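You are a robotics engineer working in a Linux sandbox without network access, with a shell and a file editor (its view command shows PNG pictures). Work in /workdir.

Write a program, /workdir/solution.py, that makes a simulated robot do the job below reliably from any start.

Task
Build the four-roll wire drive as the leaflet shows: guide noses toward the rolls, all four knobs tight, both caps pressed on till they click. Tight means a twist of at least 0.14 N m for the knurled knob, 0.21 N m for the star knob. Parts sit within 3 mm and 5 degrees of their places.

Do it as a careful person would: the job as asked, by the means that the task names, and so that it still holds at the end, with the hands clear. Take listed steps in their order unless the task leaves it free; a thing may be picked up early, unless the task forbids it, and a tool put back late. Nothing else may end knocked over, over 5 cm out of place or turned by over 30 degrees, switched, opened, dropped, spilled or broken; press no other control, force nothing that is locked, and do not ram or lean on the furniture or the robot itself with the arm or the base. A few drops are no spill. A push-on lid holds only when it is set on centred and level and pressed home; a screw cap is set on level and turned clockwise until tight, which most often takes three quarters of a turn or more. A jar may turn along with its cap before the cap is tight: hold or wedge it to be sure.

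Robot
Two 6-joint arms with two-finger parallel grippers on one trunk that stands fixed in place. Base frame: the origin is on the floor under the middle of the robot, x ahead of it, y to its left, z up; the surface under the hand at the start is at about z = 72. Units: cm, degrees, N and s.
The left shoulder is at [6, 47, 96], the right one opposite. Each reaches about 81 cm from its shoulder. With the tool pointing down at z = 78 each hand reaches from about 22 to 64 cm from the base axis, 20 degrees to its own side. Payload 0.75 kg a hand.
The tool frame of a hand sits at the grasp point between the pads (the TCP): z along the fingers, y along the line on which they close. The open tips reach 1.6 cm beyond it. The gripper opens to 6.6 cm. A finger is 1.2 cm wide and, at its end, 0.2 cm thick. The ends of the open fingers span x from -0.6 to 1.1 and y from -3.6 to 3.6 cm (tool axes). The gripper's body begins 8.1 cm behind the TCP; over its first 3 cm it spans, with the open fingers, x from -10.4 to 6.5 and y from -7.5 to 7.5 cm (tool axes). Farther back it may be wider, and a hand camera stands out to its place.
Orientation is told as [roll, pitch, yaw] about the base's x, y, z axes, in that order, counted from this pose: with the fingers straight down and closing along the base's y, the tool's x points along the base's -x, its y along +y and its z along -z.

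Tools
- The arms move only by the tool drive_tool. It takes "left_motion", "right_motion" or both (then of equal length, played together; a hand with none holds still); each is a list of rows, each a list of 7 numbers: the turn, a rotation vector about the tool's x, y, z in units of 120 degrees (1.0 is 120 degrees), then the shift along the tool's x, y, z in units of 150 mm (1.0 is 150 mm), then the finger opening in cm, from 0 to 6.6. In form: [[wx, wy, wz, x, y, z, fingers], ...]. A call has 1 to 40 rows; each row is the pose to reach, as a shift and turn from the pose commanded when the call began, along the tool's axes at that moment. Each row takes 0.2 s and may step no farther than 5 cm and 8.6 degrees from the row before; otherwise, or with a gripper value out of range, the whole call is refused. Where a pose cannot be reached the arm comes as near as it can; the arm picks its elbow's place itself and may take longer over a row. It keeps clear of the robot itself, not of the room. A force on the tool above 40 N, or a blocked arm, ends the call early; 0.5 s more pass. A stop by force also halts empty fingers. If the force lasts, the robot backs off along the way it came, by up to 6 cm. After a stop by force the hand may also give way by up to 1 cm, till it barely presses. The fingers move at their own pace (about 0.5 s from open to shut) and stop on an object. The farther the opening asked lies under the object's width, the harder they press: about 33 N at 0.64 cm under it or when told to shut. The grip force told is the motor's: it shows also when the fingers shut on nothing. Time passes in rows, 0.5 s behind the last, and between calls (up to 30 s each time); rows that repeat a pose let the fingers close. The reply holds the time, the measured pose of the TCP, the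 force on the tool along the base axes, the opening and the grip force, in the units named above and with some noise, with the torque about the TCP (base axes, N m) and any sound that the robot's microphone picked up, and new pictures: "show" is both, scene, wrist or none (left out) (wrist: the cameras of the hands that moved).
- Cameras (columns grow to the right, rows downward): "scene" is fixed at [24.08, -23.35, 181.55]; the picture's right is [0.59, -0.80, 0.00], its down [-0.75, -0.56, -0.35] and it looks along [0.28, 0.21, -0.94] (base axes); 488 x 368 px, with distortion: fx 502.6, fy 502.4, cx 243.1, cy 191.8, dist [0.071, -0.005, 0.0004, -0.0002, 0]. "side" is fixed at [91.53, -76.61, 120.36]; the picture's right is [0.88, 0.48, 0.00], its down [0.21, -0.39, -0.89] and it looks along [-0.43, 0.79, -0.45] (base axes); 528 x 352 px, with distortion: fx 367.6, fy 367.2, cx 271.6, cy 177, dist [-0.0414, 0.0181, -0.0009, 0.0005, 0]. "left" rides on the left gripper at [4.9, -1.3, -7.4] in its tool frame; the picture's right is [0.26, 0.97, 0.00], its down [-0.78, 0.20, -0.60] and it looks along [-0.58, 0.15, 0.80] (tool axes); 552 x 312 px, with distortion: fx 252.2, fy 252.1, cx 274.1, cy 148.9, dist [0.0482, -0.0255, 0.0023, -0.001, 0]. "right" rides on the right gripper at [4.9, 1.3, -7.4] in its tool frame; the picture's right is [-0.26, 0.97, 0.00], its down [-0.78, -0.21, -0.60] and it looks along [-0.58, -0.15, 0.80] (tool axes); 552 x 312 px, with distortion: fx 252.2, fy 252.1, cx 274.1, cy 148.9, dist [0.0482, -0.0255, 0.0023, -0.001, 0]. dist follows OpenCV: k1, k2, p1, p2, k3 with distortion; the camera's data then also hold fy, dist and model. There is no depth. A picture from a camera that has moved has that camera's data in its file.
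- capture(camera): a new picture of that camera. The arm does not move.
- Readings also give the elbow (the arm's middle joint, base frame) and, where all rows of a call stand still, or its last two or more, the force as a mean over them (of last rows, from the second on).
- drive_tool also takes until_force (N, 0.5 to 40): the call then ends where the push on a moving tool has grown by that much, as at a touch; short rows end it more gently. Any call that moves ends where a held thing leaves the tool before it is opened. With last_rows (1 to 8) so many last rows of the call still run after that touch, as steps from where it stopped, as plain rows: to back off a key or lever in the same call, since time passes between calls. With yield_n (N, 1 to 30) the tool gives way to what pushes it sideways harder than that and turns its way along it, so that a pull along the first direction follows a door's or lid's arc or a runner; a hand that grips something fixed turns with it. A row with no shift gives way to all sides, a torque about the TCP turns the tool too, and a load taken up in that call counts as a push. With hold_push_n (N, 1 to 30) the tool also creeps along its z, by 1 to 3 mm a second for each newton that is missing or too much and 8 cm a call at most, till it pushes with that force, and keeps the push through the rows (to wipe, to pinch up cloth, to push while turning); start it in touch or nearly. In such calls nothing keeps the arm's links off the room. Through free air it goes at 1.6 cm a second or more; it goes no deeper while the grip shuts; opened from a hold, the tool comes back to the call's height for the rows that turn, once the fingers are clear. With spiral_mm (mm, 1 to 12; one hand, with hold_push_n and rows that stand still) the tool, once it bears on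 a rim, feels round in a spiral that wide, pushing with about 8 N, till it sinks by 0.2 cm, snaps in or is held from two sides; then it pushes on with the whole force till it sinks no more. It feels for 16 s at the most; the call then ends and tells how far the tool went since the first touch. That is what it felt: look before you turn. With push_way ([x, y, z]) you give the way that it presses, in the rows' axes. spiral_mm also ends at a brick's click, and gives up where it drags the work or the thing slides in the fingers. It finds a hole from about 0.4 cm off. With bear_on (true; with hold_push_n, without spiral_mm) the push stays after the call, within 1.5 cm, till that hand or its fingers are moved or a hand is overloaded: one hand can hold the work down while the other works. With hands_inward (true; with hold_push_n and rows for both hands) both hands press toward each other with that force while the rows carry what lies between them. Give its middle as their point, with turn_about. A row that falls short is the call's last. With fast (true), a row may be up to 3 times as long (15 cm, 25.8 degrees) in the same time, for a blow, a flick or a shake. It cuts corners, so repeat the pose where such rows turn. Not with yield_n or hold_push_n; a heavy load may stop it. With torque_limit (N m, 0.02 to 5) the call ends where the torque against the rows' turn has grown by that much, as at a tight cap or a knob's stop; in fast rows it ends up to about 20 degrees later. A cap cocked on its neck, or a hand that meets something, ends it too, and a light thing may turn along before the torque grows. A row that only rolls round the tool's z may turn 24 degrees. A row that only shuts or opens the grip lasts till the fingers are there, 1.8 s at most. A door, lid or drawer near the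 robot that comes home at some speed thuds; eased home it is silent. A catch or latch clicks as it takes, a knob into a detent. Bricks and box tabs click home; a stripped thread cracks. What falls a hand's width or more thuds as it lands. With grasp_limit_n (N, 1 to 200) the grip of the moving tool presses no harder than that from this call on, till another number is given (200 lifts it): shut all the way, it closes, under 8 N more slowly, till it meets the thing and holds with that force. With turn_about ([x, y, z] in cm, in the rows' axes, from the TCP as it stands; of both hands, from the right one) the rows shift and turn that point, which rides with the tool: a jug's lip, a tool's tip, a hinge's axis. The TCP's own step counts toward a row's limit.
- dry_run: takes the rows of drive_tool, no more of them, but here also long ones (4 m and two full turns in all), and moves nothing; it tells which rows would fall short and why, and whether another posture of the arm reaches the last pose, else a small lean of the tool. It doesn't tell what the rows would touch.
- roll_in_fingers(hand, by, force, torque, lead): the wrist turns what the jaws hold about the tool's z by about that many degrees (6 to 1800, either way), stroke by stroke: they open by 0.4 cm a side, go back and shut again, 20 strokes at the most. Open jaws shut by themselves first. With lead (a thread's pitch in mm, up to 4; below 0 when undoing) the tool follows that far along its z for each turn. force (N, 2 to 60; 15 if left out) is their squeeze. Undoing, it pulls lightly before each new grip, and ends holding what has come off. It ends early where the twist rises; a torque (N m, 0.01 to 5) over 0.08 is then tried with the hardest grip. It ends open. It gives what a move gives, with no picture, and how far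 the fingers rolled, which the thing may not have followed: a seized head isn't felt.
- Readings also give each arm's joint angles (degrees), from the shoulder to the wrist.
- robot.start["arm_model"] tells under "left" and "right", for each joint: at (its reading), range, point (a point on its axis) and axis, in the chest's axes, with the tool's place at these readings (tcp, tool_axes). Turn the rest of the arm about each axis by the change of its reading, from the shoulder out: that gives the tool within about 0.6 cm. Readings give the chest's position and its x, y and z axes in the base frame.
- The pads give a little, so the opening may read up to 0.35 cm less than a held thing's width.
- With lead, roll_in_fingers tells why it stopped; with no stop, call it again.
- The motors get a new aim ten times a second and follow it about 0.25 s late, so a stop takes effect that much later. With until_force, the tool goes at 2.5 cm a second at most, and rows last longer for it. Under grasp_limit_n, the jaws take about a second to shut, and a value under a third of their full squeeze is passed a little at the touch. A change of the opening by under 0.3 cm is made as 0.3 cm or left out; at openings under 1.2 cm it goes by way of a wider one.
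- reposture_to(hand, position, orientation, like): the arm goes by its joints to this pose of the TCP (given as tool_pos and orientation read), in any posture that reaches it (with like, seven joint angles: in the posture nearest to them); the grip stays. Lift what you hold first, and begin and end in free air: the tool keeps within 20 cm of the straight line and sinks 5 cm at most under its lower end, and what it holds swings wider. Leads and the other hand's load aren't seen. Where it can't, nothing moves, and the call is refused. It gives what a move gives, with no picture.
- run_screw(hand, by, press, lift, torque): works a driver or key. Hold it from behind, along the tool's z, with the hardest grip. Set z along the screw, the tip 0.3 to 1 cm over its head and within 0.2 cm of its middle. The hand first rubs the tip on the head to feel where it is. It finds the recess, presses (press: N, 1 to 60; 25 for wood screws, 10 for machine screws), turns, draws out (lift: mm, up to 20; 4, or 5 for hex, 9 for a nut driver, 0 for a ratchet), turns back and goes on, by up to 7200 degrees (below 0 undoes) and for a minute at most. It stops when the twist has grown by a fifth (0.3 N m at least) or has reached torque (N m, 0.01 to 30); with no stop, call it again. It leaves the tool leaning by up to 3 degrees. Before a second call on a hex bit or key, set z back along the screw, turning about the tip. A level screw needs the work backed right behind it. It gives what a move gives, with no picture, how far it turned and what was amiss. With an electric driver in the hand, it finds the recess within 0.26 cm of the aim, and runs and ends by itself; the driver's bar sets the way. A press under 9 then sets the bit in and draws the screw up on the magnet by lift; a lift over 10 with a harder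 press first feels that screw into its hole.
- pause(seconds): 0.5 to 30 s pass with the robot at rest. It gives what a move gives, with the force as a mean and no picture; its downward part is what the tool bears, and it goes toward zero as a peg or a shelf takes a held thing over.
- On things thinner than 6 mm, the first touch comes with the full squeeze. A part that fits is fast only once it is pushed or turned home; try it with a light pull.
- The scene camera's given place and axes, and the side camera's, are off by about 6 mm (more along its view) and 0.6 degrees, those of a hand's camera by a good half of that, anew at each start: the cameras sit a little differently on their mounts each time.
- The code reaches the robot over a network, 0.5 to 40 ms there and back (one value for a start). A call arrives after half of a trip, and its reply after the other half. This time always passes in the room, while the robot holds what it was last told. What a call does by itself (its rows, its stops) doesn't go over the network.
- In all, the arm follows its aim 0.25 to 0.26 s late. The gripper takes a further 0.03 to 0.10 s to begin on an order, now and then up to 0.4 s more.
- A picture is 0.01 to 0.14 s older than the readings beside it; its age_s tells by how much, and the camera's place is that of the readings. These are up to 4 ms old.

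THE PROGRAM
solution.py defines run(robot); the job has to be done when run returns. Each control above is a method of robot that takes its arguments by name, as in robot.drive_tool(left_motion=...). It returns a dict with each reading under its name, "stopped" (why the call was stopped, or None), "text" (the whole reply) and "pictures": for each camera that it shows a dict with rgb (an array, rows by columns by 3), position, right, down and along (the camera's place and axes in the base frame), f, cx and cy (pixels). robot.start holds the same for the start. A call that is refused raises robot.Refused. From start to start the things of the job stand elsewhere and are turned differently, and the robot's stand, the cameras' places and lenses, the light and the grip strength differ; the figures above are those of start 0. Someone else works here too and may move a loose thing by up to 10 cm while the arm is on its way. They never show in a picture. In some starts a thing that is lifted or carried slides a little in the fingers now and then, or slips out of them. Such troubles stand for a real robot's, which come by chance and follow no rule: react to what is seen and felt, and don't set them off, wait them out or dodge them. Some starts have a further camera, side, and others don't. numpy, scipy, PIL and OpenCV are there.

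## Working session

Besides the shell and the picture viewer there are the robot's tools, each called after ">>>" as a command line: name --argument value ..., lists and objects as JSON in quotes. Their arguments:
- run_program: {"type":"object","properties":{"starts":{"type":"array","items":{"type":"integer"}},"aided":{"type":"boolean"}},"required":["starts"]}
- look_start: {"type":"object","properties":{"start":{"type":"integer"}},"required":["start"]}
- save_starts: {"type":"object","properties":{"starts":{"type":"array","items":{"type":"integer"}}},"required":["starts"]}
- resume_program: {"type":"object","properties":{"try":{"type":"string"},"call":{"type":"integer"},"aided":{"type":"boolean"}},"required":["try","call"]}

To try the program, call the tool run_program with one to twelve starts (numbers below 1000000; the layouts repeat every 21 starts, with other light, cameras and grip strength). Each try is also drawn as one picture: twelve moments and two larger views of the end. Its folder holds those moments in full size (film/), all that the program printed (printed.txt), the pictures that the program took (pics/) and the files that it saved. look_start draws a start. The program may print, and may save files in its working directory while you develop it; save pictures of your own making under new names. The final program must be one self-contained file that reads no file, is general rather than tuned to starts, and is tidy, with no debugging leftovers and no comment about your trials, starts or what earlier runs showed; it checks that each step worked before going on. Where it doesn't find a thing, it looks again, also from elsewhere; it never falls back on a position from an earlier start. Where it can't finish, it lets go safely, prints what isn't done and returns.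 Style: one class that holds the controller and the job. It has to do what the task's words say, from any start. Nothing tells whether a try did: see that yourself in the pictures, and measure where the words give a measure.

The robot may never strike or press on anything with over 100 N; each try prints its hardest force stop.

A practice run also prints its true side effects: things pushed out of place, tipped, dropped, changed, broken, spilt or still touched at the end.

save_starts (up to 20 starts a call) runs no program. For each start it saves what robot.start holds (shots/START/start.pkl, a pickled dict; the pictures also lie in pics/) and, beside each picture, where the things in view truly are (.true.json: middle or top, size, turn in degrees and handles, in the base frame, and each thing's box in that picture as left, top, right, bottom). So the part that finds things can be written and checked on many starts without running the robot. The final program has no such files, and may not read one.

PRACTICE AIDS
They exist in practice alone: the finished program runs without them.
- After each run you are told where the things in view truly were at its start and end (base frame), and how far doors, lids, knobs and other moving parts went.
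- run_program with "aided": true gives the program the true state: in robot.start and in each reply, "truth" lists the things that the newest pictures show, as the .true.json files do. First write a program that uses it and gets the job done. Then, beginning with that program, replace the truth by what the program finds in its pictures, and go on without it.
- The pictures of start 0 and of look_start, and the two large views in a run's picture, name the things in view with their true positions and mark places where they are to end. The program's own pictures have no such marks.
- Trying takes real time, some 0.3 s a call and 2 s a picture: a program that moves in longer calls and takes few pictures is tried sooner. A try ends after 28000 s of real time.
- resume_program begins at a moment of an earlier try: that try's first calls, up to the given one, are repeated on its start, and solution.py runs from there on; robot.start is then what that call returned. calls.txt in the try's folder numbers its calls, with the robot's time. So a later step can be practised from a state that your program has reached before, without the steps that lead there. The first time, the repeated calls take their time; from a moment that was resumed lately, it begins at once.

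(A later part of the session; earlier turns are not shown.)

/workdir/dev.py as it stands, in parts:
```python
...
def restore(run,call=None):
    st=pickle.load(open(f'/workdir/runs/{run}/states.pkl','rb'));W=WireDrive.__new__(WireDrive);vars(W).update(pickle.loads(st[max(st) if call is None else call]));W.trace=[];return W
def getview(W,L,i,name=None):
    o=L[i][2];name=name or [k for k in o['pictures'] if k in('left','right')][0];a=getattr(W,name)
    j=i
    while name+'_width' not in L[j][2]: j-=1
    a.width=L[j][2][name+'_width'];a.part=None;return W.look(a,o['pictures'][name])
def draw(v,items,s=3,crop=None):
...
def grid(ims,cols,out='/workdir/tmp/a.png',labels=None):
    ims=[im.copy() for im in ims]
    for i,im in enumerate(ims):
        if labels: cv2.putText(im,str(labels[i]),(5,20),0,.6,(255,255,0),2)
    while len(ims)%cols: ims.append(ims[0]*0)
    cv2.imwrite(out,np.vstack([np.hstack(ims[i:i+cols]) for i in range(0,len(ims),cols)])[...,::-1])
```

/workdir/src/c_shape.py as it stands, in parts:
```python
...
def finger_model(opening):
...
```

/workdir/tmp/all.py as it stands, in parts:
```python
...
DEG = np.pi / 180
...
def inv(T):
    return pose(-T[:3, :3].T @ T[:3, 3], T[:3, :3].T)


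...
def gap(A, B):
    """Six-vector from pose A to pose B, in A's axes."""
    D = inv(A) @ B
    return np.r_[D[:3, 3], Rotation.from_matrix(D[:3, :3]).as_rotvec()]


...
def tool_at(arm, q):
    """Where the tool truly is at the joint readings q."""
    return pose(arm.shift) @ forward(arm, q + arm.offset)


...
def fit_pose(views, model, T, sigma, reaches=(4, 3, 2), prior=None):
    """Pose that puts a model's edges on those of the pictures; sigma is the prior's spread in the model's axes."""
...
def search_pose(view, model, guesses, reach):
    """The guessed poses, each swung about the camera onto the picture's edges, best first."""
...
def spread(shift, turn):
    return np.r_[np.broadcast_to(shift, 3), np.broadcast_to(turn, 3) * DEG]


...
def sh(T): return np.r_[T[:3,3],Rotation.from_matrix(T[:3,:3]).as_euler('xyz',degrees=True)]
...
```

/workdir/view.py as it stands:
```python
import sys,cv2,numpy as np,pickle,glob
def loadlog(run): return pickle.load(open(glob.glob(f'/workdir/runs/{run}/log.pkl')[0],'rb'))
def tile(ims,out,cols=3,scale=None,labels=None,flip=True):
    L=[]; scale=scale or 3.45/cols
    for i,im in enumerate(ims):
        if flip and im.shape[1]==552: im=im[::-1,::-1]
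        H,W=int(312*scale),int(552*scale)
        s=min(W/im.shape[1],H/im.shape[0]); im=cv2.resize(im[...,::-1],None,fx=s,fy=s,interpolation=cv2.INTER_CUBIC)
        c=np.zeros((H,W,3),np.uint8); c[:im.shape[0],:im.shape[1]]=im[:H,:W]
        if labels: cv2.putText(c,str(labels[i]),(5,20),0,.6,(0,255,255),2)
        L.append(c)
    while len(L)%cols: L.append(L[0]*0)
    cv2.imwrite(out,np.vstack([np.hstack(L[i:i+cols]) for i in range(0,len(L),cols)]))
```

>>> run_program --starts '[2,3,19]' --aided true

```text
start 2: the program ran to its end; ended at 338 s after 98 calls; force stops 0; side effects: wd outlet is still touched; picture: runs/015_start2/film.png
truly, at the start (base frame, cm): motor pinion middle [35.9, 5.4, 72.5], turned -99.0 degrees; inlet wire guide middle [55.7, 19.1, 73.3], turned -59.0 degrees; middle wire guide middle [48.8, 26.0, 73.3], turned -110.0 degrees; outlet wire guide middle [51.5, 20.0, 73.3], turned -82.0 degrees; drive gear middle [55.2, 12.5, 72.5], turned -99.0 degrees; drive roll middle [35.7, 12.0, 72.6], turned -112.0 degrees; pressure arm middle [46.0, -19.8, 73.5], turned -60.0 degrees; pressure roll middle [39.9, -27.8, 72.6], turned -93.0 degrees; drive gear middle [64.2, 14.7, 72.5], turned -73.0 degrees; drive roll middle [43.8, 9.5, 72.6], turned -61.0 degrees; pressure arm middle [62.2, -22.2, 73.5], turned -81.0 degrees; pressure roll middle [46.4, -29.8, 72.6], turned -67.0 degrees; knurled knob middle [61.7, 24.4, 72.7], turned -58.0 degrees; star knob middle [60.9, -27.7, 73.0], turned -89.0 degrees; axle cap middle [40.7, -36.4, 72.7], turned -105.0 degrees; knurled knob middle [68.5, 24.7, 72.7], turned -74.0 degrees
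truly, at the end (base frame, cm): motor pinion middle [35.9, 5.4, 72.5], turned -99.0 degrees; inlet wire guide middle [54.0, 2.8, 78.8], turned -90.0 degrees; middle wire guide middle [54.0, -4.5, 78.8], turned -90.0 degrees; outlet wire guide middle [53.5, -11.9, 79.5], turned -86.0 degrees; drive gear middle [55.2, 12.5, 72.5], turned -99.0 degrees; drive roll middle [35.7, 12.0, 72.6], turned -112.0 degrees; pressure arm middle [46.0, -19.8, 73.5], turned -60.0 degrees; pressure roll middle [39.9, -27.8, 72.6], turned -93.0 degrees; drive gear middle [64.2, 14.7, 72.5], turned -73.0 degrees; drive roll middle [43.8, 9.5, 72.6], turned -61.0 degrees; pressure arm middle [62.2, -22.2, 73.5], turned -81.0 degrees; pressure roll middle [46.4, -29.8, 72.6], turned -67.0 degrees; knurled knob middle [61.7, 24.4, 72.7], turned -58.0 degrees; star knob middle [60.9, -27.7, 73.0], turned -89.0 degrees; axle cap middle [40.7, -36.4, 72.7], turned -105.0 degrees; knurled knob middle [68.5, 24.7, 72.7], turned -74.0 degrees
-0.11 -0.02]
   [57] hold 0.59 58 [ 0.04  0.06 -0.23 -1.67 -1.49  0.29] [ 1.63 -0.01  2.41]
== mark 57 over middle t 195.7
hover [-0.15  0.00 -0.22]
   [62]   h -0.02 [ 0.18  0.09  0.54  0.88  0.16 -0.52] [-1.4, -2.8, 6.4]
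  [63] stopped: stopped in row 2 (right hand): it sank and bears again, or is held from two sides; the commanded pose is now the measured one []
  spiral [ 0.03 -0.05  0.08  0.92  0.58  0.16] 10.400000000000006 ['the right tool went since the first touch: [-0.09, -0.15, -0.5]']
   [66] plate left 0.86 153 [-0.01  0.05  0.04 -0.28 -0.06  0.16]
after (np.float64(0.71), array([ -1.57,   0.39,   0.09,   0.00,  -0.05, -10.74])) [([54.0, -4.5, 78.8], -90.0, 0)]
== mark 66 done middle t 220.6
--- relay outlet left merit 1.09 -2.424379755073476 tilt 12.0 [ 37.00  -2.00  72.00   0.00   0.00 -30.00]
   [68] first 0.57 52 [ 0.16 -0.10 -0.31  0.05 -0.00  1.54]
pick failed
--- relay outlet left merit 1.09 -2.424379755073476 tilt 12.0 [ 37.00  -2.00  72.00   0.00   0.00 -30.00]
   [71] first 0.61 52 [ 0.13  0.04 -0.02  0.20  0.15  2.42]
   [72] second 0.7 104 [ 0.00 -0.07 -0.09  0.54  0.19 -0.09]
   [74] hover miss [ 0.07 -0.05  0.16] down miss [-0.04  0.06 -0.00]
   [75] width 1.09 33.2 [-0.01  0.02 -0.04]
   [77]   h -0.22 [-0.47  0.00 -0.18  0.25  0.36 -0.26] [-4.4, 6.4, 6.8]
   [78]   h -0.78 [-0.26 -0.08 -0.17 -0.05  0.06 -0.31] [-5.5, 6.1, 11.5]
--- outlet right merit 1.09 tilt 12.0
   [82] first 0.88 48 [-0.65  0.05  0.11  0.23  0.30  0.57]
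   [83] second 0.61 92 [-0.01  0.01  0.01  0.12 -0.04  0.23]
   [86] hover miss [-0.14 -0.30 -0.22] down miss [-0.19 -0.45 -0.30]
   [87] width 1.09 32.9 [-0.15 -0.42 -0.31]
   [90] plate left 0.82 158 [-0.01  0.06 -0.02 -0.24  0.07  0.03]
   [90] plate right 0.92 24 [ 0.02  0.03  0.02 -0.06  0.06 -0.09]
   [90] hold 0.78 63 [ 0.04  0.07 -0.24  0.06  1.11 -2.98] [ 0.18 -0.03  2.70]
== mark 90 over outlet t 300.7
hover [0.02 0.03 0.02]
   [93]   h 0.22 [ 0.01 -0.01  0.42  0.26  0.17 -0.10] [-2.9, -4.6, 3.4]
   [94]   h -0.18 [ 0.02 -0.01  0.41  0.26  0.17 -0.10] [-3.4, -3.4, 8.2]
  spiral [-0.71 -0.32  0.60  1.71 -1.06 -0.05] 13.5 ['the right tool went since the first touch: [-0.76, -0.4, 0.19]']
  spiral [-0.41 -0.11  0.62  2.11 -1.04  0.54] 16.69999999999999 ['the right tool went since the first touch: [0.28, 0.23, 0.01]']
== mark 96 stuck outlet t 338.3
   [98] plate left 0.85 141 [-0.02  0.04 -0.04 -0.25  0.12  0.07]
   [98] plate right 0.96 26 [-0.01  0.02  0.01 -0.05  0.04 -0.09]
== mark 98 end t 338.3

start 3: the program ran to its end; ended at 658 s after 197 calls; force stops 0; side effects: none; picture: runs/015_start3/film.png
truly, at the start (base frame, cm): motor pinion middle [33.6, 13.1, 72.5], turned -66.0 degrees; inlet wire guide middle [49.9, 37.9, 73.3], turned -117.0 degrees; middle wire guide middle [42.7, 24.8, 73.3], turned -73.0 degrees; outlet wire guide middle [72.9, 36.4, 73.3], turned -86.0 degrees; drive gear middle [51.5, 19.4, 72.5], turned -76.0 degrees; drive roll middle [37.4, 23.6, 72.6], turned -124.0 degrees; pressure arm middle [49.4, -10.5, 73.5], turned -99.0 degrees; pressure roll middle [38.6, -8.6, 72.6], turned -89.0 degrees; drive gear middle [59.7, 20.1, 72.5], turned -68.0 degrees; drive roll middle [51.6, 29.0,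 72.6], turned -82.0 degrees; pressure arm middle [60.6, -11.2, 73.5], turned -81.0 degrees; pressure roll middle [55.2, -19.1, 72.6], turned -105.0 degrees; knurled knob middle [65.1, 33.2, 72.7], turned -121.0 degrees; star knob middle [64.2, -18.9, 73.0], turned -79.0 degrees; axle cap middle [62.8, -24.4, 72.7], turned -103.0 degrees; knurled knob middle [46.4, 45.1, 72.7], turned -95.0 degrees
truly, at the end (base frame, cm): motor pinion middle [33.6, 13.1, 72.5], turned -66.0 degrees; inlet wire guide middle [49.9, 37.9, 73.3], turned -117.0 degrees; middle wire guide middle [54.0, 5.5, 78.8], turned -90.0 degrees; outlet wire guide middle [72.9, 36.4, 73.3], turned -86.0 degrees; drive gear middle [51.5, 19.4, 72.5], turned -76.0 degrees; drive roll middle [37.4, 23.6, 72.6], turned -124.0 degrees; pressure arm middle [49.4, -10.5, 73.5], turned -99.0 degrees; pressure roll middle [38.6, -8.6, 72.6], turned -89.0 degrees; drive gear middle [59.7, 20.1, 72.5], turned -68.0 degrees; drive roll middle [51.6, 29.0, 72.6], turned -82.0 degrees; pressure arm middle [60.6, -11.2, 73.5], turned -81.0 degrees; pressure roll middle [55.2, -19.1, 72.6], turned -105.0 degrees; knurled knob middle [65.1, 33.2, 72.7], turned -121.0 degrees; star knob middle [64.2, -18.9, 73.0], turned -79.0 degrees; axle cap middle [62.8, -24.4, 72.7], turned -103.0 degrees; knurled knob middle [46.4, 45.1, 72.7], turned -95.0 degrees
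33 192 [ 0.50 -0.23 -1.10 -0.13 -0.21 -5.94]
pick failed
--- drive left merit 1.10 tilt 12.0
   [142] first 0.85 96 [-0.01 -0.02  0.02 -0.07 -0.14 -0.23]
   [143] second 0.21 192 [ 0.19 -0.07 -0.38 -0.39 -0.79  0.34]
pick failed
--- drive left merit 1.10 tilt 12.0
   [146] first 0.85 96 [ 0.01  0.02 -0.05 -0.03 -0.09 -0.27]
   [147] second 0.38 192 [ 0.42 -0.18 -1.01 -0.02  0.06 14.64]
pick failed
--- drive left merit 1.10 tilt 12.0
   [150] first 0.87 96 [-0.03 -0.00  0.07  0.05 -0.11 -0.27]
   [151] second 0.24 192 [ 0.42 -0.16 -0.98 -0.22  0.27 12.40]
pick failed
--- drive left merit 1.10 tilt 12.0
   [154] first 0.85 96 [ 0.01 -0.01 -0.06 -0.10 -0.19 -0.18]
   [155] second 0.24 192 [  0.46  -0.19  -1.02   0.04  -0.11 -10.65]
pick failed
--- drive left merit 1.07 tilt 18.0
   [158] first 0.89 96 [-0.07 -0.03  0.05 -0.03 -0.03 -0.33]
   [159] second 0.27 192 [ 0.19 -0.06 -0.37 -0.17 -0.65 -8.86]
pick failed
--- drive left merit 1.07 tilt 18.0
   [162] first 0.84 96 [ 0.03  0.01 -0.03  0.01 -0.13 -0.33]
   [163] second 0.12 192 [ 0.20 -0.05 -0.37 -0.10 -0.75 -9.21]
pick failed
--- drive left merit 1.07 tilt 18.0
   [166] first 0.87 96 [-0.01 -0.01  0.05 -0.02 -0.07 -0.16]
   [167] second 0.2 192 [ 0.15 -0.05 -0.29  0.02 -0.70 -8.14]
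pick failed
--- drive left merit 1.07 tilt 18.0
   [170] first 0.85 96 [-0.01  0.01 -0.05 -0.05 -0.15  0.12]
   [171] second 0.22 192 [ 0.24 -0.04 -0.47 -0.12 -0.61 -0.62]
pick failed
--- drive left merit 1.07 tilt 18.0
   [174] first 0.86 96 [-0.00 -0.00 -0.01 -0.02 -0.10 -0.14]
   [175] second 0.22 192 [ 0.20 -0.06 -0.40 -0.19 -0.87 -4.95]
pick failed
--- knurl left merit 1.10 tilt 12.0
   [178] first 0.83 64 [-0.04 -0.21  0.21 -0.04  0.06 -0.34]
   [179] second 0.35 128 [ 0.48  0.28 -0.97  0.13 -0.24  7.54]
pick failed
--- knurl left merit 1.10 tilt 12.0
   [182] first 0.85 64 [ 0.01 -0.01  0.01 -0.00 -0.01 -0.00]
   [183] second 0.36 128 [ 0.57  0.29 -1.07  0.09 -0.38  5.88]
pick failed
--- knurl left merit 1.10 tilt 12.0
   [186] first 0.86 64 [-0.01  0.01 -0.00  0.04  0.02 -0.00]
   [187] second 0.33 128 [ 0.41  0.22 -0.82  0.12 -0.47  7.22]
pick failed
--- knurl left merit 1.10 tilt 12.0
   [190] first 0.86 64 [ 0.01 -0.02  0.01  0.03  0.03  0.00]
   [191] second 0.27 128 [ 0.49  0.27 -0.98  0.25 -0.32  5.20]
pick failed
--- knurl left merit 1.10 tilt 12.0
   [194] first 0.83 64 [-0.05  0.02 -0.01  0.12  0.14  0.15]
   [195] second 0.44 128 [  0.38   0.20  -0.73   0.40  -0.40 -15.18]
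pick failed
== mark 197 end t 658.3

start 19: the program ran to its end; ended at 133 s after 35 calls; force stops 0; side effects: wd inlet is still touched; picture: runs/015_start19/film.png
truly, at the start (base frame, cm): motor pinion middle [42.2, 9.0, 72.5], turned -81.0 degrees; inlet wire guide middle [44.1, 19.9, 73.3], turned -107.0 degrees; middle wire guide middle [59.1, 32.2, 73.3], turned -112.0 degrees; outlet wire guide middle [68.5, 17.8, 73.3], turned -73.0 degrees; drive gear middle [50.9, 14.1, 72.5], turned -104.0 degrees; drive roll middle [35.3, 7.9, 72.6], turned -125.0 degrees; pressure arm middle [44.6, -19.0, 73.5], turned -81.0 degrees; pressure roll middle [40.1, -26.0, 72.6], turned -64.0 degrees; drive gear middle [62.1, 12.3, 72.5], turned -85.0 degrees; drive roll middle [56.7, 21.7, 72.6], turned -88.0 degrees; pressure arm middle [59.2, -20.4, 73.5], turned -82.0 degrees; pressure roll middle [48.8, -27.6, 72.6], turned -99.0 degrees; knurled knob middle [63.9, 18.2, 72.7], turned -72.0 degrees; star knob middle [54.9, -26.6, 73.0], turned -90.0 degrees; axle cap middle [47.3, -36.7, 72.7], turned -108.0 degrees; knurled knob middle [62.3, 25.3, 72.7], turned -97.0 degrees
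truly, at the end (base frame, cm): motor pinion middle [42.2, 9.0, 72.5], turned -81.0 degrees; inlet wire guide middle [54.0, 2.9, 78.9], turned -90.0 degrees; middle wire guide middle [59.1, 32.2, 73.3], turned -112.0 degrees; outlet wire guide middle [68.5, 17.8, 73.3], turned -73.0 degrees; drive gear middle [50.9, 14.1, 72.5], turned -104.0 degrees; drive roll middle [35.3, 7.9, 72.6], turned -125.0 degrees; pressure arm middle [44.6, -19.0, 73.5], turned -81.0 degrees; pressure roll middle [40.1, -26.0, 72.6], turned -64.0 degrees; drive gear middle [62.1, 12.3, 72.5], turned -85.0 degrees; drive roll middle [56.7, 21.7, 72.6], turned -88.0 degrees; pressure arm middle [59.2, -20.4, 73.5], turned -82.0 degrees; pressure roll middle [48.8, -27.6, 72.6], turned -99.0 degrees; knurled knob middle [63.9, 18.2, 72.7], turned -72.0 degrees; star knob middle [54.9, -26.6, 73.0], turned -90.0 degrees; axle cap middle [47.3, -36.7, 72.7], turned -108.0 degrees; knurled knob middle [62.3, 25.3, 72.7], turned -97.0 degrees
   [4] plate left (np.float64(0.94), 206)
   [5] plate left (np.float64(0.89), 249)
   [6] plate left (np.float64(0.92), 218)
   [7] plate left (np.float64(0.86), 237)
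   [8] plate left (np.float64(0.92), 242)
   [9] plate left (np.float64(0.94), 188)
True
   [11] plate right (np.float64(0.92), 199)
   [12] plate right (np.float64(0.82), 247)
   [13] plate right (np.float64(0.84), 209)
   [14] plate right (np.float64(0.88), 234)
   [15] plate right (np.float64(0.88), 224)
   [16] plate right (np.float64(0.93), 202)
True
[54.53 -4.52 77.42  0.00  0.00  0.35]
--- inlet left merit 0.96 tilt 36.0
   [18] first 0.76 48 [ 0.14 -0.00 -0.16  0.23  0.03  0.47]
   [19] second 0.7 102 [ 0.00 -0.02  0.05  0.52 -0.31 -0.49]
   [22] hover miss [0.04 0.03 0.03] down miss [-0.22 -0.07 -0.21]
   [23] width 1.08 32.5 [-0.23 -0.10 -0.25]
   [26] plate right 0.46 165 [-0.16  0.15  0.19  0.42  0.11 -0.24]
   [26] plate left 0.92 47 [-0.03 -0.02 -0.00 -0.15 -0.28 -0.13]
   [26] hold 0.83 58 [-0.03  0.20  0.13  0.11  0.19  1.39] [ 1.45 -0.01  1.85]
== mark 26 over inlet t 94.4
hover [-0.12  0.07 -0.00]
   [31]   h 0.20 [ 0.15  0.12  0.75 -0.54  0.15 -0.24] [-9.5, 10.8, 10.6]
  [32] stopped: stopped in row 2 (left hand): it sank and bears again, or is held from two sides; the commanded pose is now the measured one []
  spiral [ 0.06  0.20  0.24 -2.13  0.20 -0.78] 9.5 ['the left tool went since the first touch: [-0.08, 0.18, -0.5]']
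  spiral [ 0.06  0.22  0.24 -3.97  0.06 -0.10] 17.60000000000001 ['the left tool went since the first touch: [0.01, 0.09, -0.01]']
== mark 33 stuck inlet t 132.8
   [35] plate right 0.49 139 [-0.14  0.13  0.16  0.52  0.23 -0.02]
   [35] plate left 0.86 34 [ 0.01 -0.05 -0.01 -0.13 -0.21 -0.18]
== mark 35 end t 132.8
```

```bash
cd /workdir && head -64 runs/015_start3/printed.txt; head -50 runs/015_start2/printed.txt; python vw.py 015_start3 17:30 -z
```

```text
   [4] plate left (np.float64(0.89), 208)
   [5] plate left (np.float64(0.87), 251)
   [6] plate left (np.float64(0.91), 212)
   [7] plate left (np.float64(0.88), 235)
   [8] plate left (np.float64(0.89), 205)
   [9] plate left (np.float64(0.96), 181)
True
   [11] plate right (np.float64(0.8), 206)
   [12] plate right (np.float64(0.89), 254)
   [13] plate right (np.float64(0.83), 210)
   [14] plate right (np.float64(0.93), 233)
   [15] plate right (np.float64(0.88), 227)
   [16] plate right (np.float64(0.94), 187)
True
[54.48  6.36 77.42  0.00  0.00  0.02]
--- inlet left merit 0.87 tilt 12.0
   [18] first 0.89 55 [ 0.32 -0.29 -0.08  0.04  0.34 -1.36]
   [19] second 0.37 110 [ 0.03  0.01 -0.08  0.45  0.55  0.55]
pick failed
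--- inlet left merit 0.87 tilt 12.0
   [22] first 0.86 55 [0.00 0.03 0.03 0.03 0.40 0.02]
   [23] second 0.4 110 [ 0.06 -0.01 -0.14  0.23  0.76  0.05]
pick failed
--- inlet left merit 0.87 tilt 12.0
   [26] first 0.89 55 [-0.02 -0.01  0.01 -0.00  0.17  0.36]
   [27] second 0.4 110 [ 0.05  0.01 -0.11  0.37  0.43 -0.06]
pick failed
--- inlet left merit 0.87 tilt 12.0
   [30] first 0.95 55 [ 0.03 -0.00 -0.02  0.02  0.17 -0.24]
   [31] second 0.35 110 [-0.00  0.01 -0.01  0.16  0.20  0.30]
pick failed
--- inlet left merit 0.87 tilt 12.0
   [34] first 0.89 55 [ 0.00  0.00 -0.02 -0.03  0.16  0.21]
   [35] second 0.4 110 [ 0.06  0.01 -0.12  0.27  0.31 -0.06]
pick failed
--- middle left merit 1.01 tilt 24.0
   [38] first 0.81 40 [ 0.40 -0.50 -0.09  0.15  0.20  1.79]
   [39] second 0.64 80 [-0.11 -0.20 -0.43  0.81  0.04 -3.37]
   [42] hover miss [-0.13 -0.13  0.11] down miss [-0.19 -0.05 -0.15]
   [43] width 1.09 33.2 [-0.17 -0.07 -0.13]
   [46] plate right 0.84 159 [ 0.05  0.06  0.08  0.27  0.06 -0.14]
   [46] plate left 0.34 81 [ 0.02 -0.01 -0.01  0.39  0.22 -0.01]
   [46] hold 0.52 67 [-0.02 -0.05  0.18  0.65 -0.54 -2.04] [ 0.91 -0.02  2.29]
== mark 46 over middle t 152.0
hover [ 0.04  0.05 -0.06]
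   [51]   h 0.14 [ 0.19 -0.05  0.52 -0.36 -0.43 -0.05] [2.3, -0.8, 3.6]
   [52]   h -0.08 [ 0.25 -0.04  0.43 -0.57 -0.36  0.10] [-3.4, 1.2, 5.3]
  [53] stopped: stopped in row 2 (left hand): it sank and bears again, or is held from two sides; the commanded pose is now the measured one []
  spiral [ 0.37 -0.03 -0.04 -0.23 -0.24 -1.22] 10.200000000000017 ['the left tool went since the first touch: [0.1, 0.01, -0.45]']
   [56] plate right 0.87 157 [ 0.01  0.04  0.06  0.27  0.09 -0.02]
after (np.float64(0.69), array([-0.23, -0.05, -0.18,  0.18,  0.04, -1.20])) [([54.0, 5.5, 78.8], -90.0, 0)]
== mark 56 done middle t 178.3
--- relay outlet left merit 0.75 0.11672996471025376 tilt 36.0 [ 33.00 -12.00  72.00   0.00   0.00 -90.00]
   [58] first 0.96 55 [-0.47 -0.18  0.02  0.03 -0.37 -0.23]
   [59] second 0.33 110 [ 0.04  0.00 -0.05  0.06 -0.25  0.39]
pick failed
--- relay outlet left merit 0.75 0.08308576742498955 tilt 36.0 [ 33.00 -12.00  72.00   0.00   0.00 -90.00]
   [62] first 0.98 55 [ 0.03 -0.01  0.08 -0.06 -0.40 -0.19]
   [63] second 0.39 110 [ 0.12 -0.01 -0.13 -0.18 -0.44  0.18]
pick failed
--- relay outlet left merit 0.75 0.08445054999570203 tilt 36.0 [ 33.00 -12.00  72.00   0.00   0.00 -90.00]
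   [66] first 0.98 55 [ 0.01  0.01 -0.02 -0.05 -0.37  0.16]
   [67] second 0.3 110 [ 0.05 -0.01 -0.07 -0.14 -0.22 -0.42]
pick failed
   [4] plate left (np.float64(0.86), 211)
   [5] plate left (np.float64(0.79), 250)
   [6] plate left (np.float64(0.85), 218)
   [7] plate left (np.float64(0.83), 235)
   [8] plate left (np.float64(0.83), 233)
   [9] plate left (np.float64(0.91), 187)
True
   [11] plate right (np.float64(0.92), 195)
   [12] plate right (np.float64(0.84), 241)
   [13] plate right (np.float64(0.81), 224)
   [14] plate right (np.float64(0.87), 222)
   [15] plate right (np.float64(0.87), 235)
   [16] plate right (np.float64(0.9), 182)
True
[54.19 -4.96 77.42  0.00  0.00 -0.20]
--- inlet left merit 0.95 tilt 36.0
   [18] first 0.92 48 [ 0.13 -0.12 -0.22  0.30 -0.15 -0.25]
   [19] second 0.62 116 [-0.09  0.17  0.26 -0.07  0.58  0.20]
   [22] hover miss [-0.04  0.09  0.12] down miss [-0.11 -0.00 -0.16]
   [23] width 1.09 33.6 [-0.14 -0.05 -0.18]
   [26] plate right 0.83 125 [-0.02 -0.02  0.02 -0.13 -0.03  0.11]
   [26] plate left 0.92 50 [-0.01 -0.02  0.06 -0.08 -0.07 -0.07]
   [26] hold 0.82 52 [ 0.06 -0.11 -0.04  2.31 -0.34  1.54] [1.22 0.06 2.40]
== mark 26 over inlet t 91.7
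hover [-0.37  0.09 -0.13]
   [31]   h 0.07 [-0.06 -0.18  0.57 -1.03  0.30  0.11] [-4.6, 3.9, 5.4]
  [32] stopped: stopped in row 2 (left hand): it sank and bears again, or is held from two sides; the commanded pose is now the measured one []
  spiral [ 0.11  0.03  0.13 -1.91 -0.97  1.80] 17.0 ['the left tool went since the first touch: [0.07, 0.27, -0.47]']
   [35] plate right 0.89 112 [ 0.01 -0.00  0.00 -0.09 -0.09  0.09]
after (np.float64(0.75), array([-0.58, -0.17,  0.15, -0.10, -0.12,  0.87])) [([54.0, 2.8, 78.8], -90.0, 0)]
== mark 35 done inlet t 123.7
--- relay middle left merit 1.00 -2.7011583508679324 tilt 12.0 [  37.00   -2.00   72.00    0.00    0.00 -120.00]
   [37] first 0.83 40 [ 0.18  0.07 -0.04  0.23  0.08  1.92]
   [38] second 0.71 80 [ 0.01 -0.04 -0.10  0.44  0.03  1.10]
   [41] hover miss [ 0.30 -0.02  0.21] down miss [0.10 0.10 0.05]
   [42] width 1.09 33.0 [ 0.05  0.07 -0.03]
   [44]   h -0.37 [ 0.20  0.11 -0.17 -0.49 -0.81 -0.91] [-3.2, 3.0, 5.7]
   [45]   h -0.77 [ 0.13 -0.06 -0.17 -0.88 -0.60 -0.83] [-3.1, 3.5, 10.0]
--- middle right merit 1.00 tilt 29.999999999999996
   [49] first 0.83 40 [-0.02 -0.06  0.07  0.11  0.00 -3.04]
   [50] second 0.66 85 [-0.01 -0.04  0.08  0.05 -0.16  1.06]
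   [53] hover miss [-0.24  0.07  0.06] down miss [-0.23  0.25 -0.10]
   [54] width 1.09 33.7 [-0.24  0.26 -0.11]
   [57] plate left 0.83 152 [ 0.02  0.05  0.03 -0.26 -0.11  0.13]
   [57] plate right 0.85 86 [ 0.03  0.03  0.02 -0.20 -0.11 -0.02]
   [57] hold 0.59 58 [ 0.04  0.06 -0.23 -1.67 -1.49  0.29] [ 1.63 -0.01  2.41]
== mark 57 over middle t 195.7
hover [-0.15  0.00 -0.22]
   [62]   h -0.02 [ 0.18  0.09  0.54  0.88  0.16 -0.52] [-1.4, -2.8, 6.4]
  [63] stopped: stopped in row 2 (right hand): it sank and bears again, or is held from two sides; the commanded pose is now the measured one []
```

View /workdir/tmp/a.png

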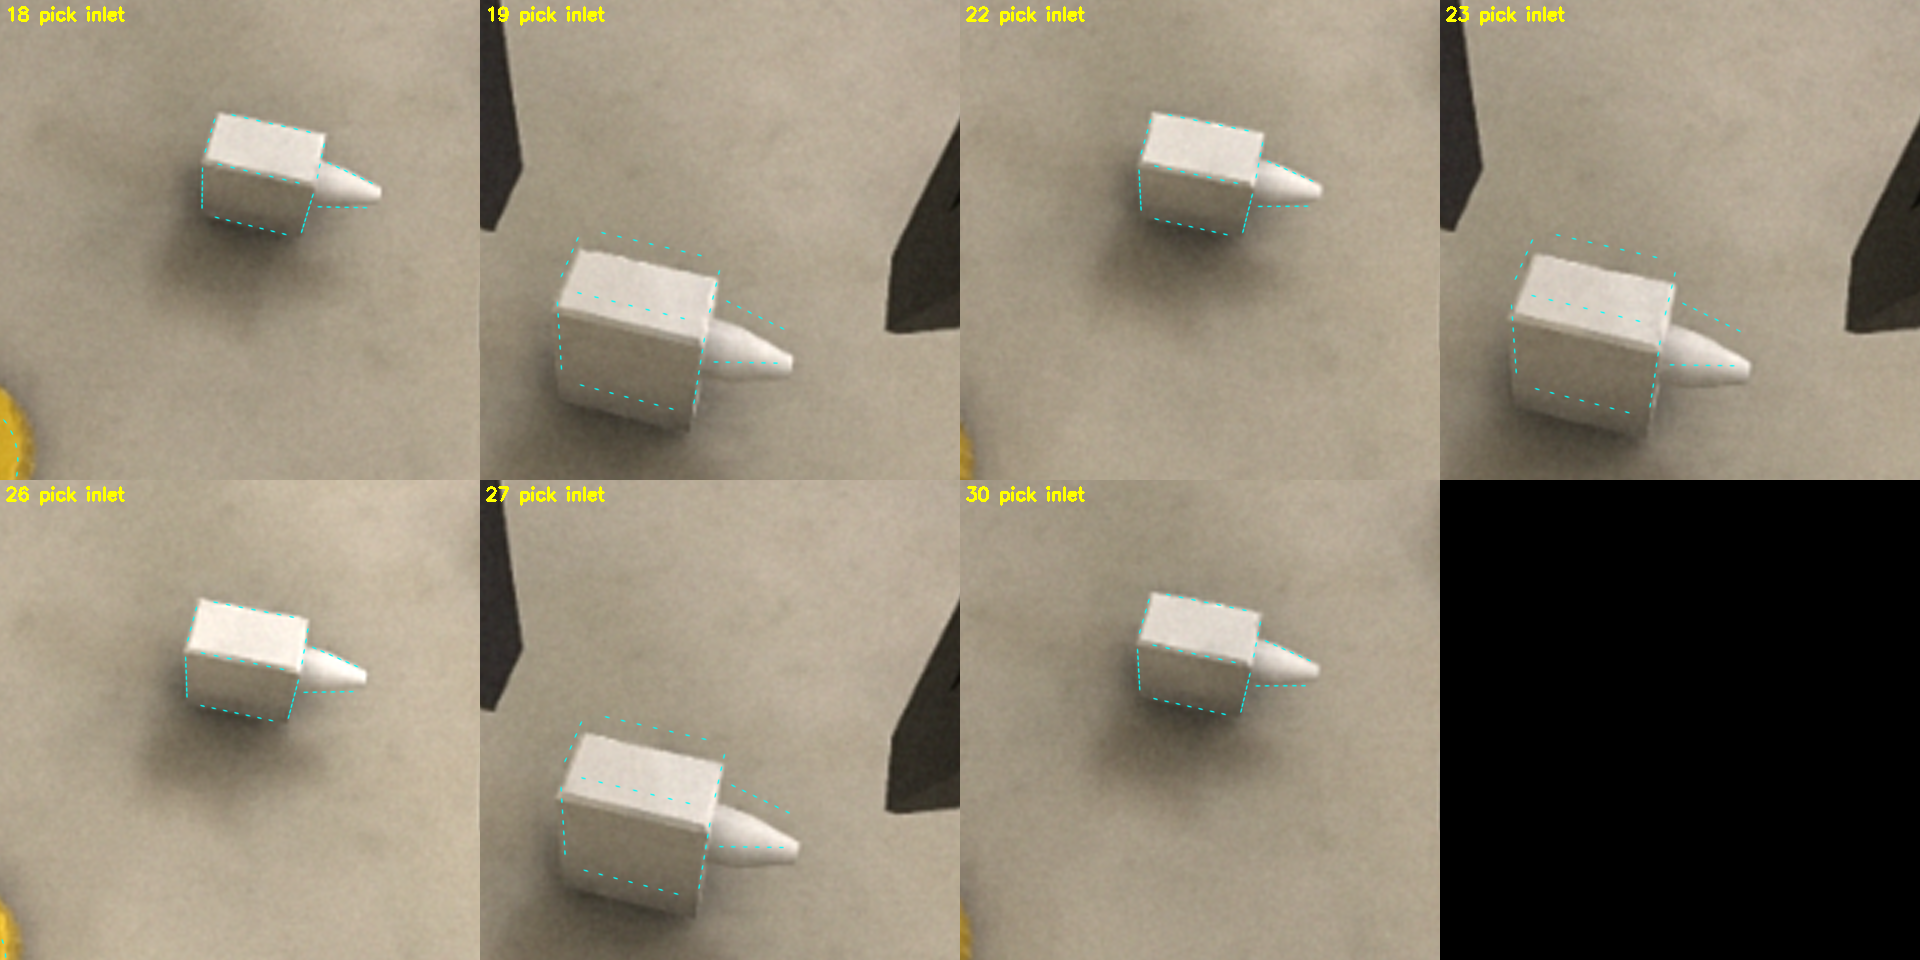

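```bash
cd /workdir && cat > t35.py <<'EOF'
import sys
from dev import *
for run in sys.argv[1:]:
    W=restore(run);print(run)
    for a,x in zip(W.arms,W.calibration[3:].reshape(2,-1)): print(a.name,x[:6]/DEG,x[6:9],x[9:12],x[12:]/DEG)
    for arm,q,seen,rows in W.sightings:
        e=inv(arm.mount)
        if q is not None: e=e@inv(tool_at(arm,q))@W.plate
        g=gap(seen,e);r=rows[:,:6]@g-rows[:,6];print('  ',arm.name,'F' if q is None else 'P',g[:3],g[3:]/DEG,'%.1f'%(r@r),'' if q is None else q/DEG)
    L=loadlog(run);print([ (i,[round(p.get('age_s',-1),2) for p in (l[2].get('pictures') or {}).values()]) for i,l in enumerate(L[:30]) if l[2].get('pictures')])
EOF
python t35.py 015_start3 015_start19 015_start2
```

```text
015_start3
left [ 0.33 -0.62 -1.05  1.22  0.32  1.77] [-0.11 -0.48 -2.00] [ 0.84  0.29 -0.47] [-0.25 -0.79  0.63]
right [-0.81  0.20 -0.31  2.73 -1.43  4.93] [0.09 0.42 0.03] [ 0.18 -0.19 -0.04] [ 0.30  0.44 -0.10]
   left F [-0.02 -0.04  0.10] [-0.80  0.94 -0.42] 31.7 
   left P [ 0.02 -0.03 -0.04] [-0.21  0.15 -0.12] 9.9 [-46.63 -40.79  55.40   6.71  65.32 -33.66]
   left P [-0.05  0.10  0.16] [ 0.50  0.11 -0.03] 25.7 [-39.78 -45.23  37.74  -1.87  99.89  -0.75]
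   left F [ 0.14  0.08 -0.35] [-0.57  1.10  0.29] 321.7 
   left P [-0.03 -0.04 -0.06] [-0.04 -0.13  0.14] 9.1 [-30.13 -45.97  54.03  -8.88  76.81  40.83]
   left P [ 0.04 -0.03 -0.01] [-0.22 -0.13 -0.08] 5.7 [-44.44 -47.76  55.85   1.60  75.72 -21.46]
   left P [-0.07 -0.05  0.09] [-0.01 -0.38  0.37] 52.5 [-35.18 -45.35  69.95 -11.15  48.63  23.30]
   left P [ 0.07  0.06 -0.08] [-0.37  0.25 -0.22] 48.3 [-47.48 -32.67  46.65   9.90  66.92 -47.35]
   right F [ 0.01 -0.01 -0.01] [-0.40  0.17 -0.23] 4.4 
   right P [-0.04  0.02  0.01] [ 0.32 -0.08  0.53] 21.3 [ 54.66 -24.77  28.54 -10.17  71.51  34.14]
   right F [ 0.00 -0.00 -0.01] [-0.28  0.08 -0.11] 2.6 
   right P [-0.07 -0.05  0.11] [-0.14  0.09  0.01] 8.4 [ 47.90 -41.74  37.88  -1.92  86.95  -5.08]
   right F [ 0.00 -0.00 -0.01] [-0.27  0.14 -0.13] 2.6 
   right P [0.01 0.03 0.00] [-0.03  0.10 -0.20] 5.0 [ 37.05 -31.38  31.84   9.51  79.78 -48.99]
   right P [ 0.00 -0.02 -0.01] [-0.10 -0.09 -0.04] 1.7 [ 52.24 -31.73  28.86  -6.36  83.97  13.99]
   right P [ 0.04  0.01 -0.02] [-0.03 -0.07 -0.09] 5.0 [ 43.84 -27.95  38.54   5.49  62.56 -27.10]
   right P [ 0.01 -0.01 -0.01] [-0.19 -0.15 -0.10] 4.8 [ 57.35 -16.36  20.08 -20.77  70.88  43.11]
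[(0, [0.05, 0.05, 0.04, 0.09]), (3, [0.1]), (4, [0.03]), (5, [0.05]), (6, [0.04]), (7, [0.03]), (8, [0.04]), (9, [0.04]), (11, [0.05]), (12, [0.05]), (13, [0.04]), (14, [0.05]), (15, [0.03]), (16, [0.05]), (18, [0.05]), (19, [0.03]), (21, [0.09]), (22, [0.04]), (23, [0.05]), (25, [0.07]), (26, [0.04]), (27, [0.05]), (29, [0.08])]
015_start19
left [-0.27  0.02 -0.03  1.96 -1.98  2.06] [-0.29 -0.34 -0.34] [-0.32 -0.13  0.50] [0.24 0.59 0.08]
right [-0.77  0.01  0.29 -0.01  1.61 -3.19] [0.27 0.38 0.62] [-0.62 -0.40 -0.34] [ 0.35  1.10 -1.17]
   left F [ 0.12 -0.18 -0.39] [ 0.71 -0.05 -0.39] 330.7 
   left P [ 0.03 -0.00 -0.04] [ 0.05 -0.17 -0.02] 4.7 [-52.56 -25.54  28.64   8.17  74.72 -32.97]
   left F [-0.00  0.02  0.01] [0.36 0.07 0.17] 7.5 
   left P [-0.22  0.17  0.37] [0.46 0.13 0.11] 71.0 [-45.84 -39.34  30.64  -3.48  94.78  -1.75]
   left F [-0.00  0.02  0.01] [0.37 0.05 0.18] 8.1 
   left P [ 0.01 -0.03  0.00] [ 0.20 -0.06  0.09] 4.5 [-35.69 -32.83  30.85 -12.11  83.82  40.37]
   left P [-0.03  0.03  0.03] [-0.05 -0.02 -0.06] 2.6 [-49.91 -30.92  24.90   0.42  90.63 -20.92]
   left P [ 0.02  0.01 -0.01] [0.03 0.04 0.08] 2.9 [-41.50 -33.74  48.44 -10.08  59.01  20.37]
   left P [-0.00 -0.02 -0.01] [ 0.06 -0.05 -0.08] 2.4 [-54.90 -19.86  24.23  13.86  73.02 -49.18]
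   right F [-0.00 -0.01  0.00] [-0.11  0.21 -0.12] 2.8 
   right P [ 0.04  0.06 -0.02] [-0.27 -0.12 -0.11] 15.4 [ 47.14 -38.07  50.22  -6.49  67.77  33.17]
   right F [-0.01 -0.01  0.00] [-0.26 -0.08 -0.21] 2.9 
   right P [-0.07 -0.06  0.19] [-0.13  0.63  0.30] 27.2 [ 41.13 -39.27  27.82   0.93  98.86   2.47]
   right F [-0.01 -0.01  0.01] [-0.37 -0.19 -0.26] 5.7 
   right P [-0.02 -0.10  0.17] [0.36 0.09 0.09] 52.8 [ 31.73 -41.96  48.83   7.92  74.20 -39.93]
   right P [ 0.00 -0.05  0.02] [-0.29 -0.04 -0.05] 9.1 [ 45.88 -46.38  54.65  -2.68  72.27  23.31]
   right P [-0.01 -0.07 -0.07] [0.39 0.32 0.08] 37.5 [ 36.78 -43.17  67.46   9.96  45.56 -21.77]
   right P [-0.01  0.12 -0.07] [-0.41 -0.02 -0.20] 59.5 [ 48.61 -29.74  42.40 -11.02  64.83  48.45]
[(0, [0.09, 0.03, 0.02, 0.07]), (3, [0.09]), (4, [0.02]), (5, [0.03]), (6, [0.02]), (7, [0.05]), (8, [0.05]), (9, [0.02]), (11, [0.04]), (12, [0.04]), (13, [0.03]), (14, [0.05]), (15, [0.04]), (16, [0.05]), (18, [0.04]), (19, [0.03]), (25, [0.05]), (26, [0.04])]
015_start2
left [ 0.16 -0.33  0.04 -1.79 -1.62 -0.29] [-0.06  0.05 -0.30] [-0.16 -0.17 -0.02] [-0.15  0.20  0.06]
right [-0.26  0.02 -0.05 -0.63  0.63 -2.13] [ 0.01 -0.05 -0.10] [ 0.19 -0.01  0.04] [-0.03  0.48 -0.14]
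   left F [ 0.00  0.00 -0.00] [0.18 0.08 0.07] 0.8 
   left P [ 0.06 -0.03 -0.06] [-0.07 -0.11 -0.08] 8.7 [-53.85 -26.25  29.89   8.27  73.84 -33.23]
   left F [ 0.00  0.00 -0.01] [0.21 0.04 0.08] 1.4 
   left P [-0.19  0.19  0.39] [ 0.34 -0.04  0.09] 82.9 [-46.96 -38.29  29.53   0.83  94.54   0.48]
   left F [ 0.00  0.00 -0.01] [0.23 0.06 0.11] 1.7 
   left P [ 0.02 -0.07 -0.05] [-0.17 -0.34  0.26] 9.3 [-37.15 -31.36  29.44  -8.08  83.64  42.16]
   left P [-0.07  0.06  0.11] [ 0.02  0.32 -0.15] 13.1 [-51.19 -28.19  21.03   4.28  91.81 -18.64]
   left P [ 0.00  0.01 -0.02] [-0.03  0.08  0.06] 1.7 [-42.63 -31.59  45.90  -6.66  59.59  22.72]
   left P [-0.00 -0.01 -0.02] [ 0.18  0.03 -0.03] 4.1 [-55.82 -17.61  20.75  17.24  73.70 -45.63]
   right F [-0.00 -0.00 -0.00] [-0.04  0.03 -0.05] 0.1 
   right P [ 0.04  0.01 -0.04] [ 0.08 -0.05  0.02] 3.6 [ 47.07 -40.83  55.65  -6.76  65.17  33.85]
   right F [-0.00 -0.00  0.00] [-0.01 -0.05 -0.01] 0.2 
   right P [-0.06 -0.04  0.13] [-0.56 -0.18 -0.32] 21.3 [ 40.79 -44.74  37.90   1.35  96.44   2.22]
   right F [ 0.00 -0.00 -0.00] [-0.06 -0.01 -0.05] 0.3 
   right P [-0.01 -0.02  0.04] [ 0.05 -0.04  0.14] 3.0 [ 31.02 -46.02  54.94   8.62  73.63 -40.87]
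   right P [-0.02 -0.02  0.03] [-0.08  0.09 -0.08] 2.0 [ 45.42 -49.07  58.33  -2.14  72.90  22.13]
   right P [-0.04 -0.03  0.03] [0.09 0.17 0.09] 7.2 [ 36.00 -45.68  71.35  10.78  45.84 -23.05]
   right P [ 0.03  0.04 -0.05] [-0.07  0.07  0.04] 10.9 [ 48.63 -33.56  48.77 -11.09  63.85  48.82]
[(0, [0.07, 0.05, 0.03, 0.12]), (3, [0.11]), (4, [0.05]), (5, [0.05]), (6, [0.03]), (7, [0.05]), (8, [0.04]), (9, [0.04]), (11, [0.04]), (12, [0.04]), (13, [0.04]), (14, [0.04]), (15, [0.06]), (16, [0.03]), (18, [0.05]), (19, [0.03]), (25, [0.03]), (26, [0.06])]
```

```bash
cd /workdir && cat > t36.py <<'EOF'
from dev import *
ims=[];lab=[]
for run,name,calls in (('015_start3','left',(4,5,6)),('015_start19','right',(11,12,13)),('015_start19','left',(4,5,6))):
    W=restore(run);L=loadlog(run);a=getattr(W,name);a.mount=a.nominal_mount
    for i in calls[:2]:
        v=getview(W,L,i);v.blockers=[];v.free[:]=True;m=finger_model(v.opening)
        T=search_pose(v,m,[v.tool],25)[0];f=fit_pose([v],m,T,spread(.5,1),(10,6,4,3,2))
        print(run,name,i,f.share,sh(inv(v.tool)@f.T))
        ims.append(draw(v,[(m,v.tool,(255,0,0)),(m,f.T,(0,255,0))],1.7));lab.append(f'{run} {i}')
grid(ims,2,labels=lab)
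EOF
python t36.py
```

```text
015_start3 left 4 0.7142857142857143 [-0.19 -0.65  0.47  0.61 -0.64 -0.56]
015_start3 left 5 0.7428571428571429 [ 0.02 -0.50 -0.12  0.22 -0.41  0.01]
015_start19 right 11 0.8857142857142857 [-0.67  0.29  0.00  0.37 -0.50  1.72]
015_start19 right 12 0.8857142857142857 [-0.67  0.29  0.00  0.29 -0.59  1.65]
015_start19 left 4 0.7571428571428571 [ 0.10  0.36 -0.11 -0.27 -0.31  0.68]
015_start19 left 5 0.7142857142857143 [ 0.04  0.44  0.07 -0.49 -0.59  0.92]
```

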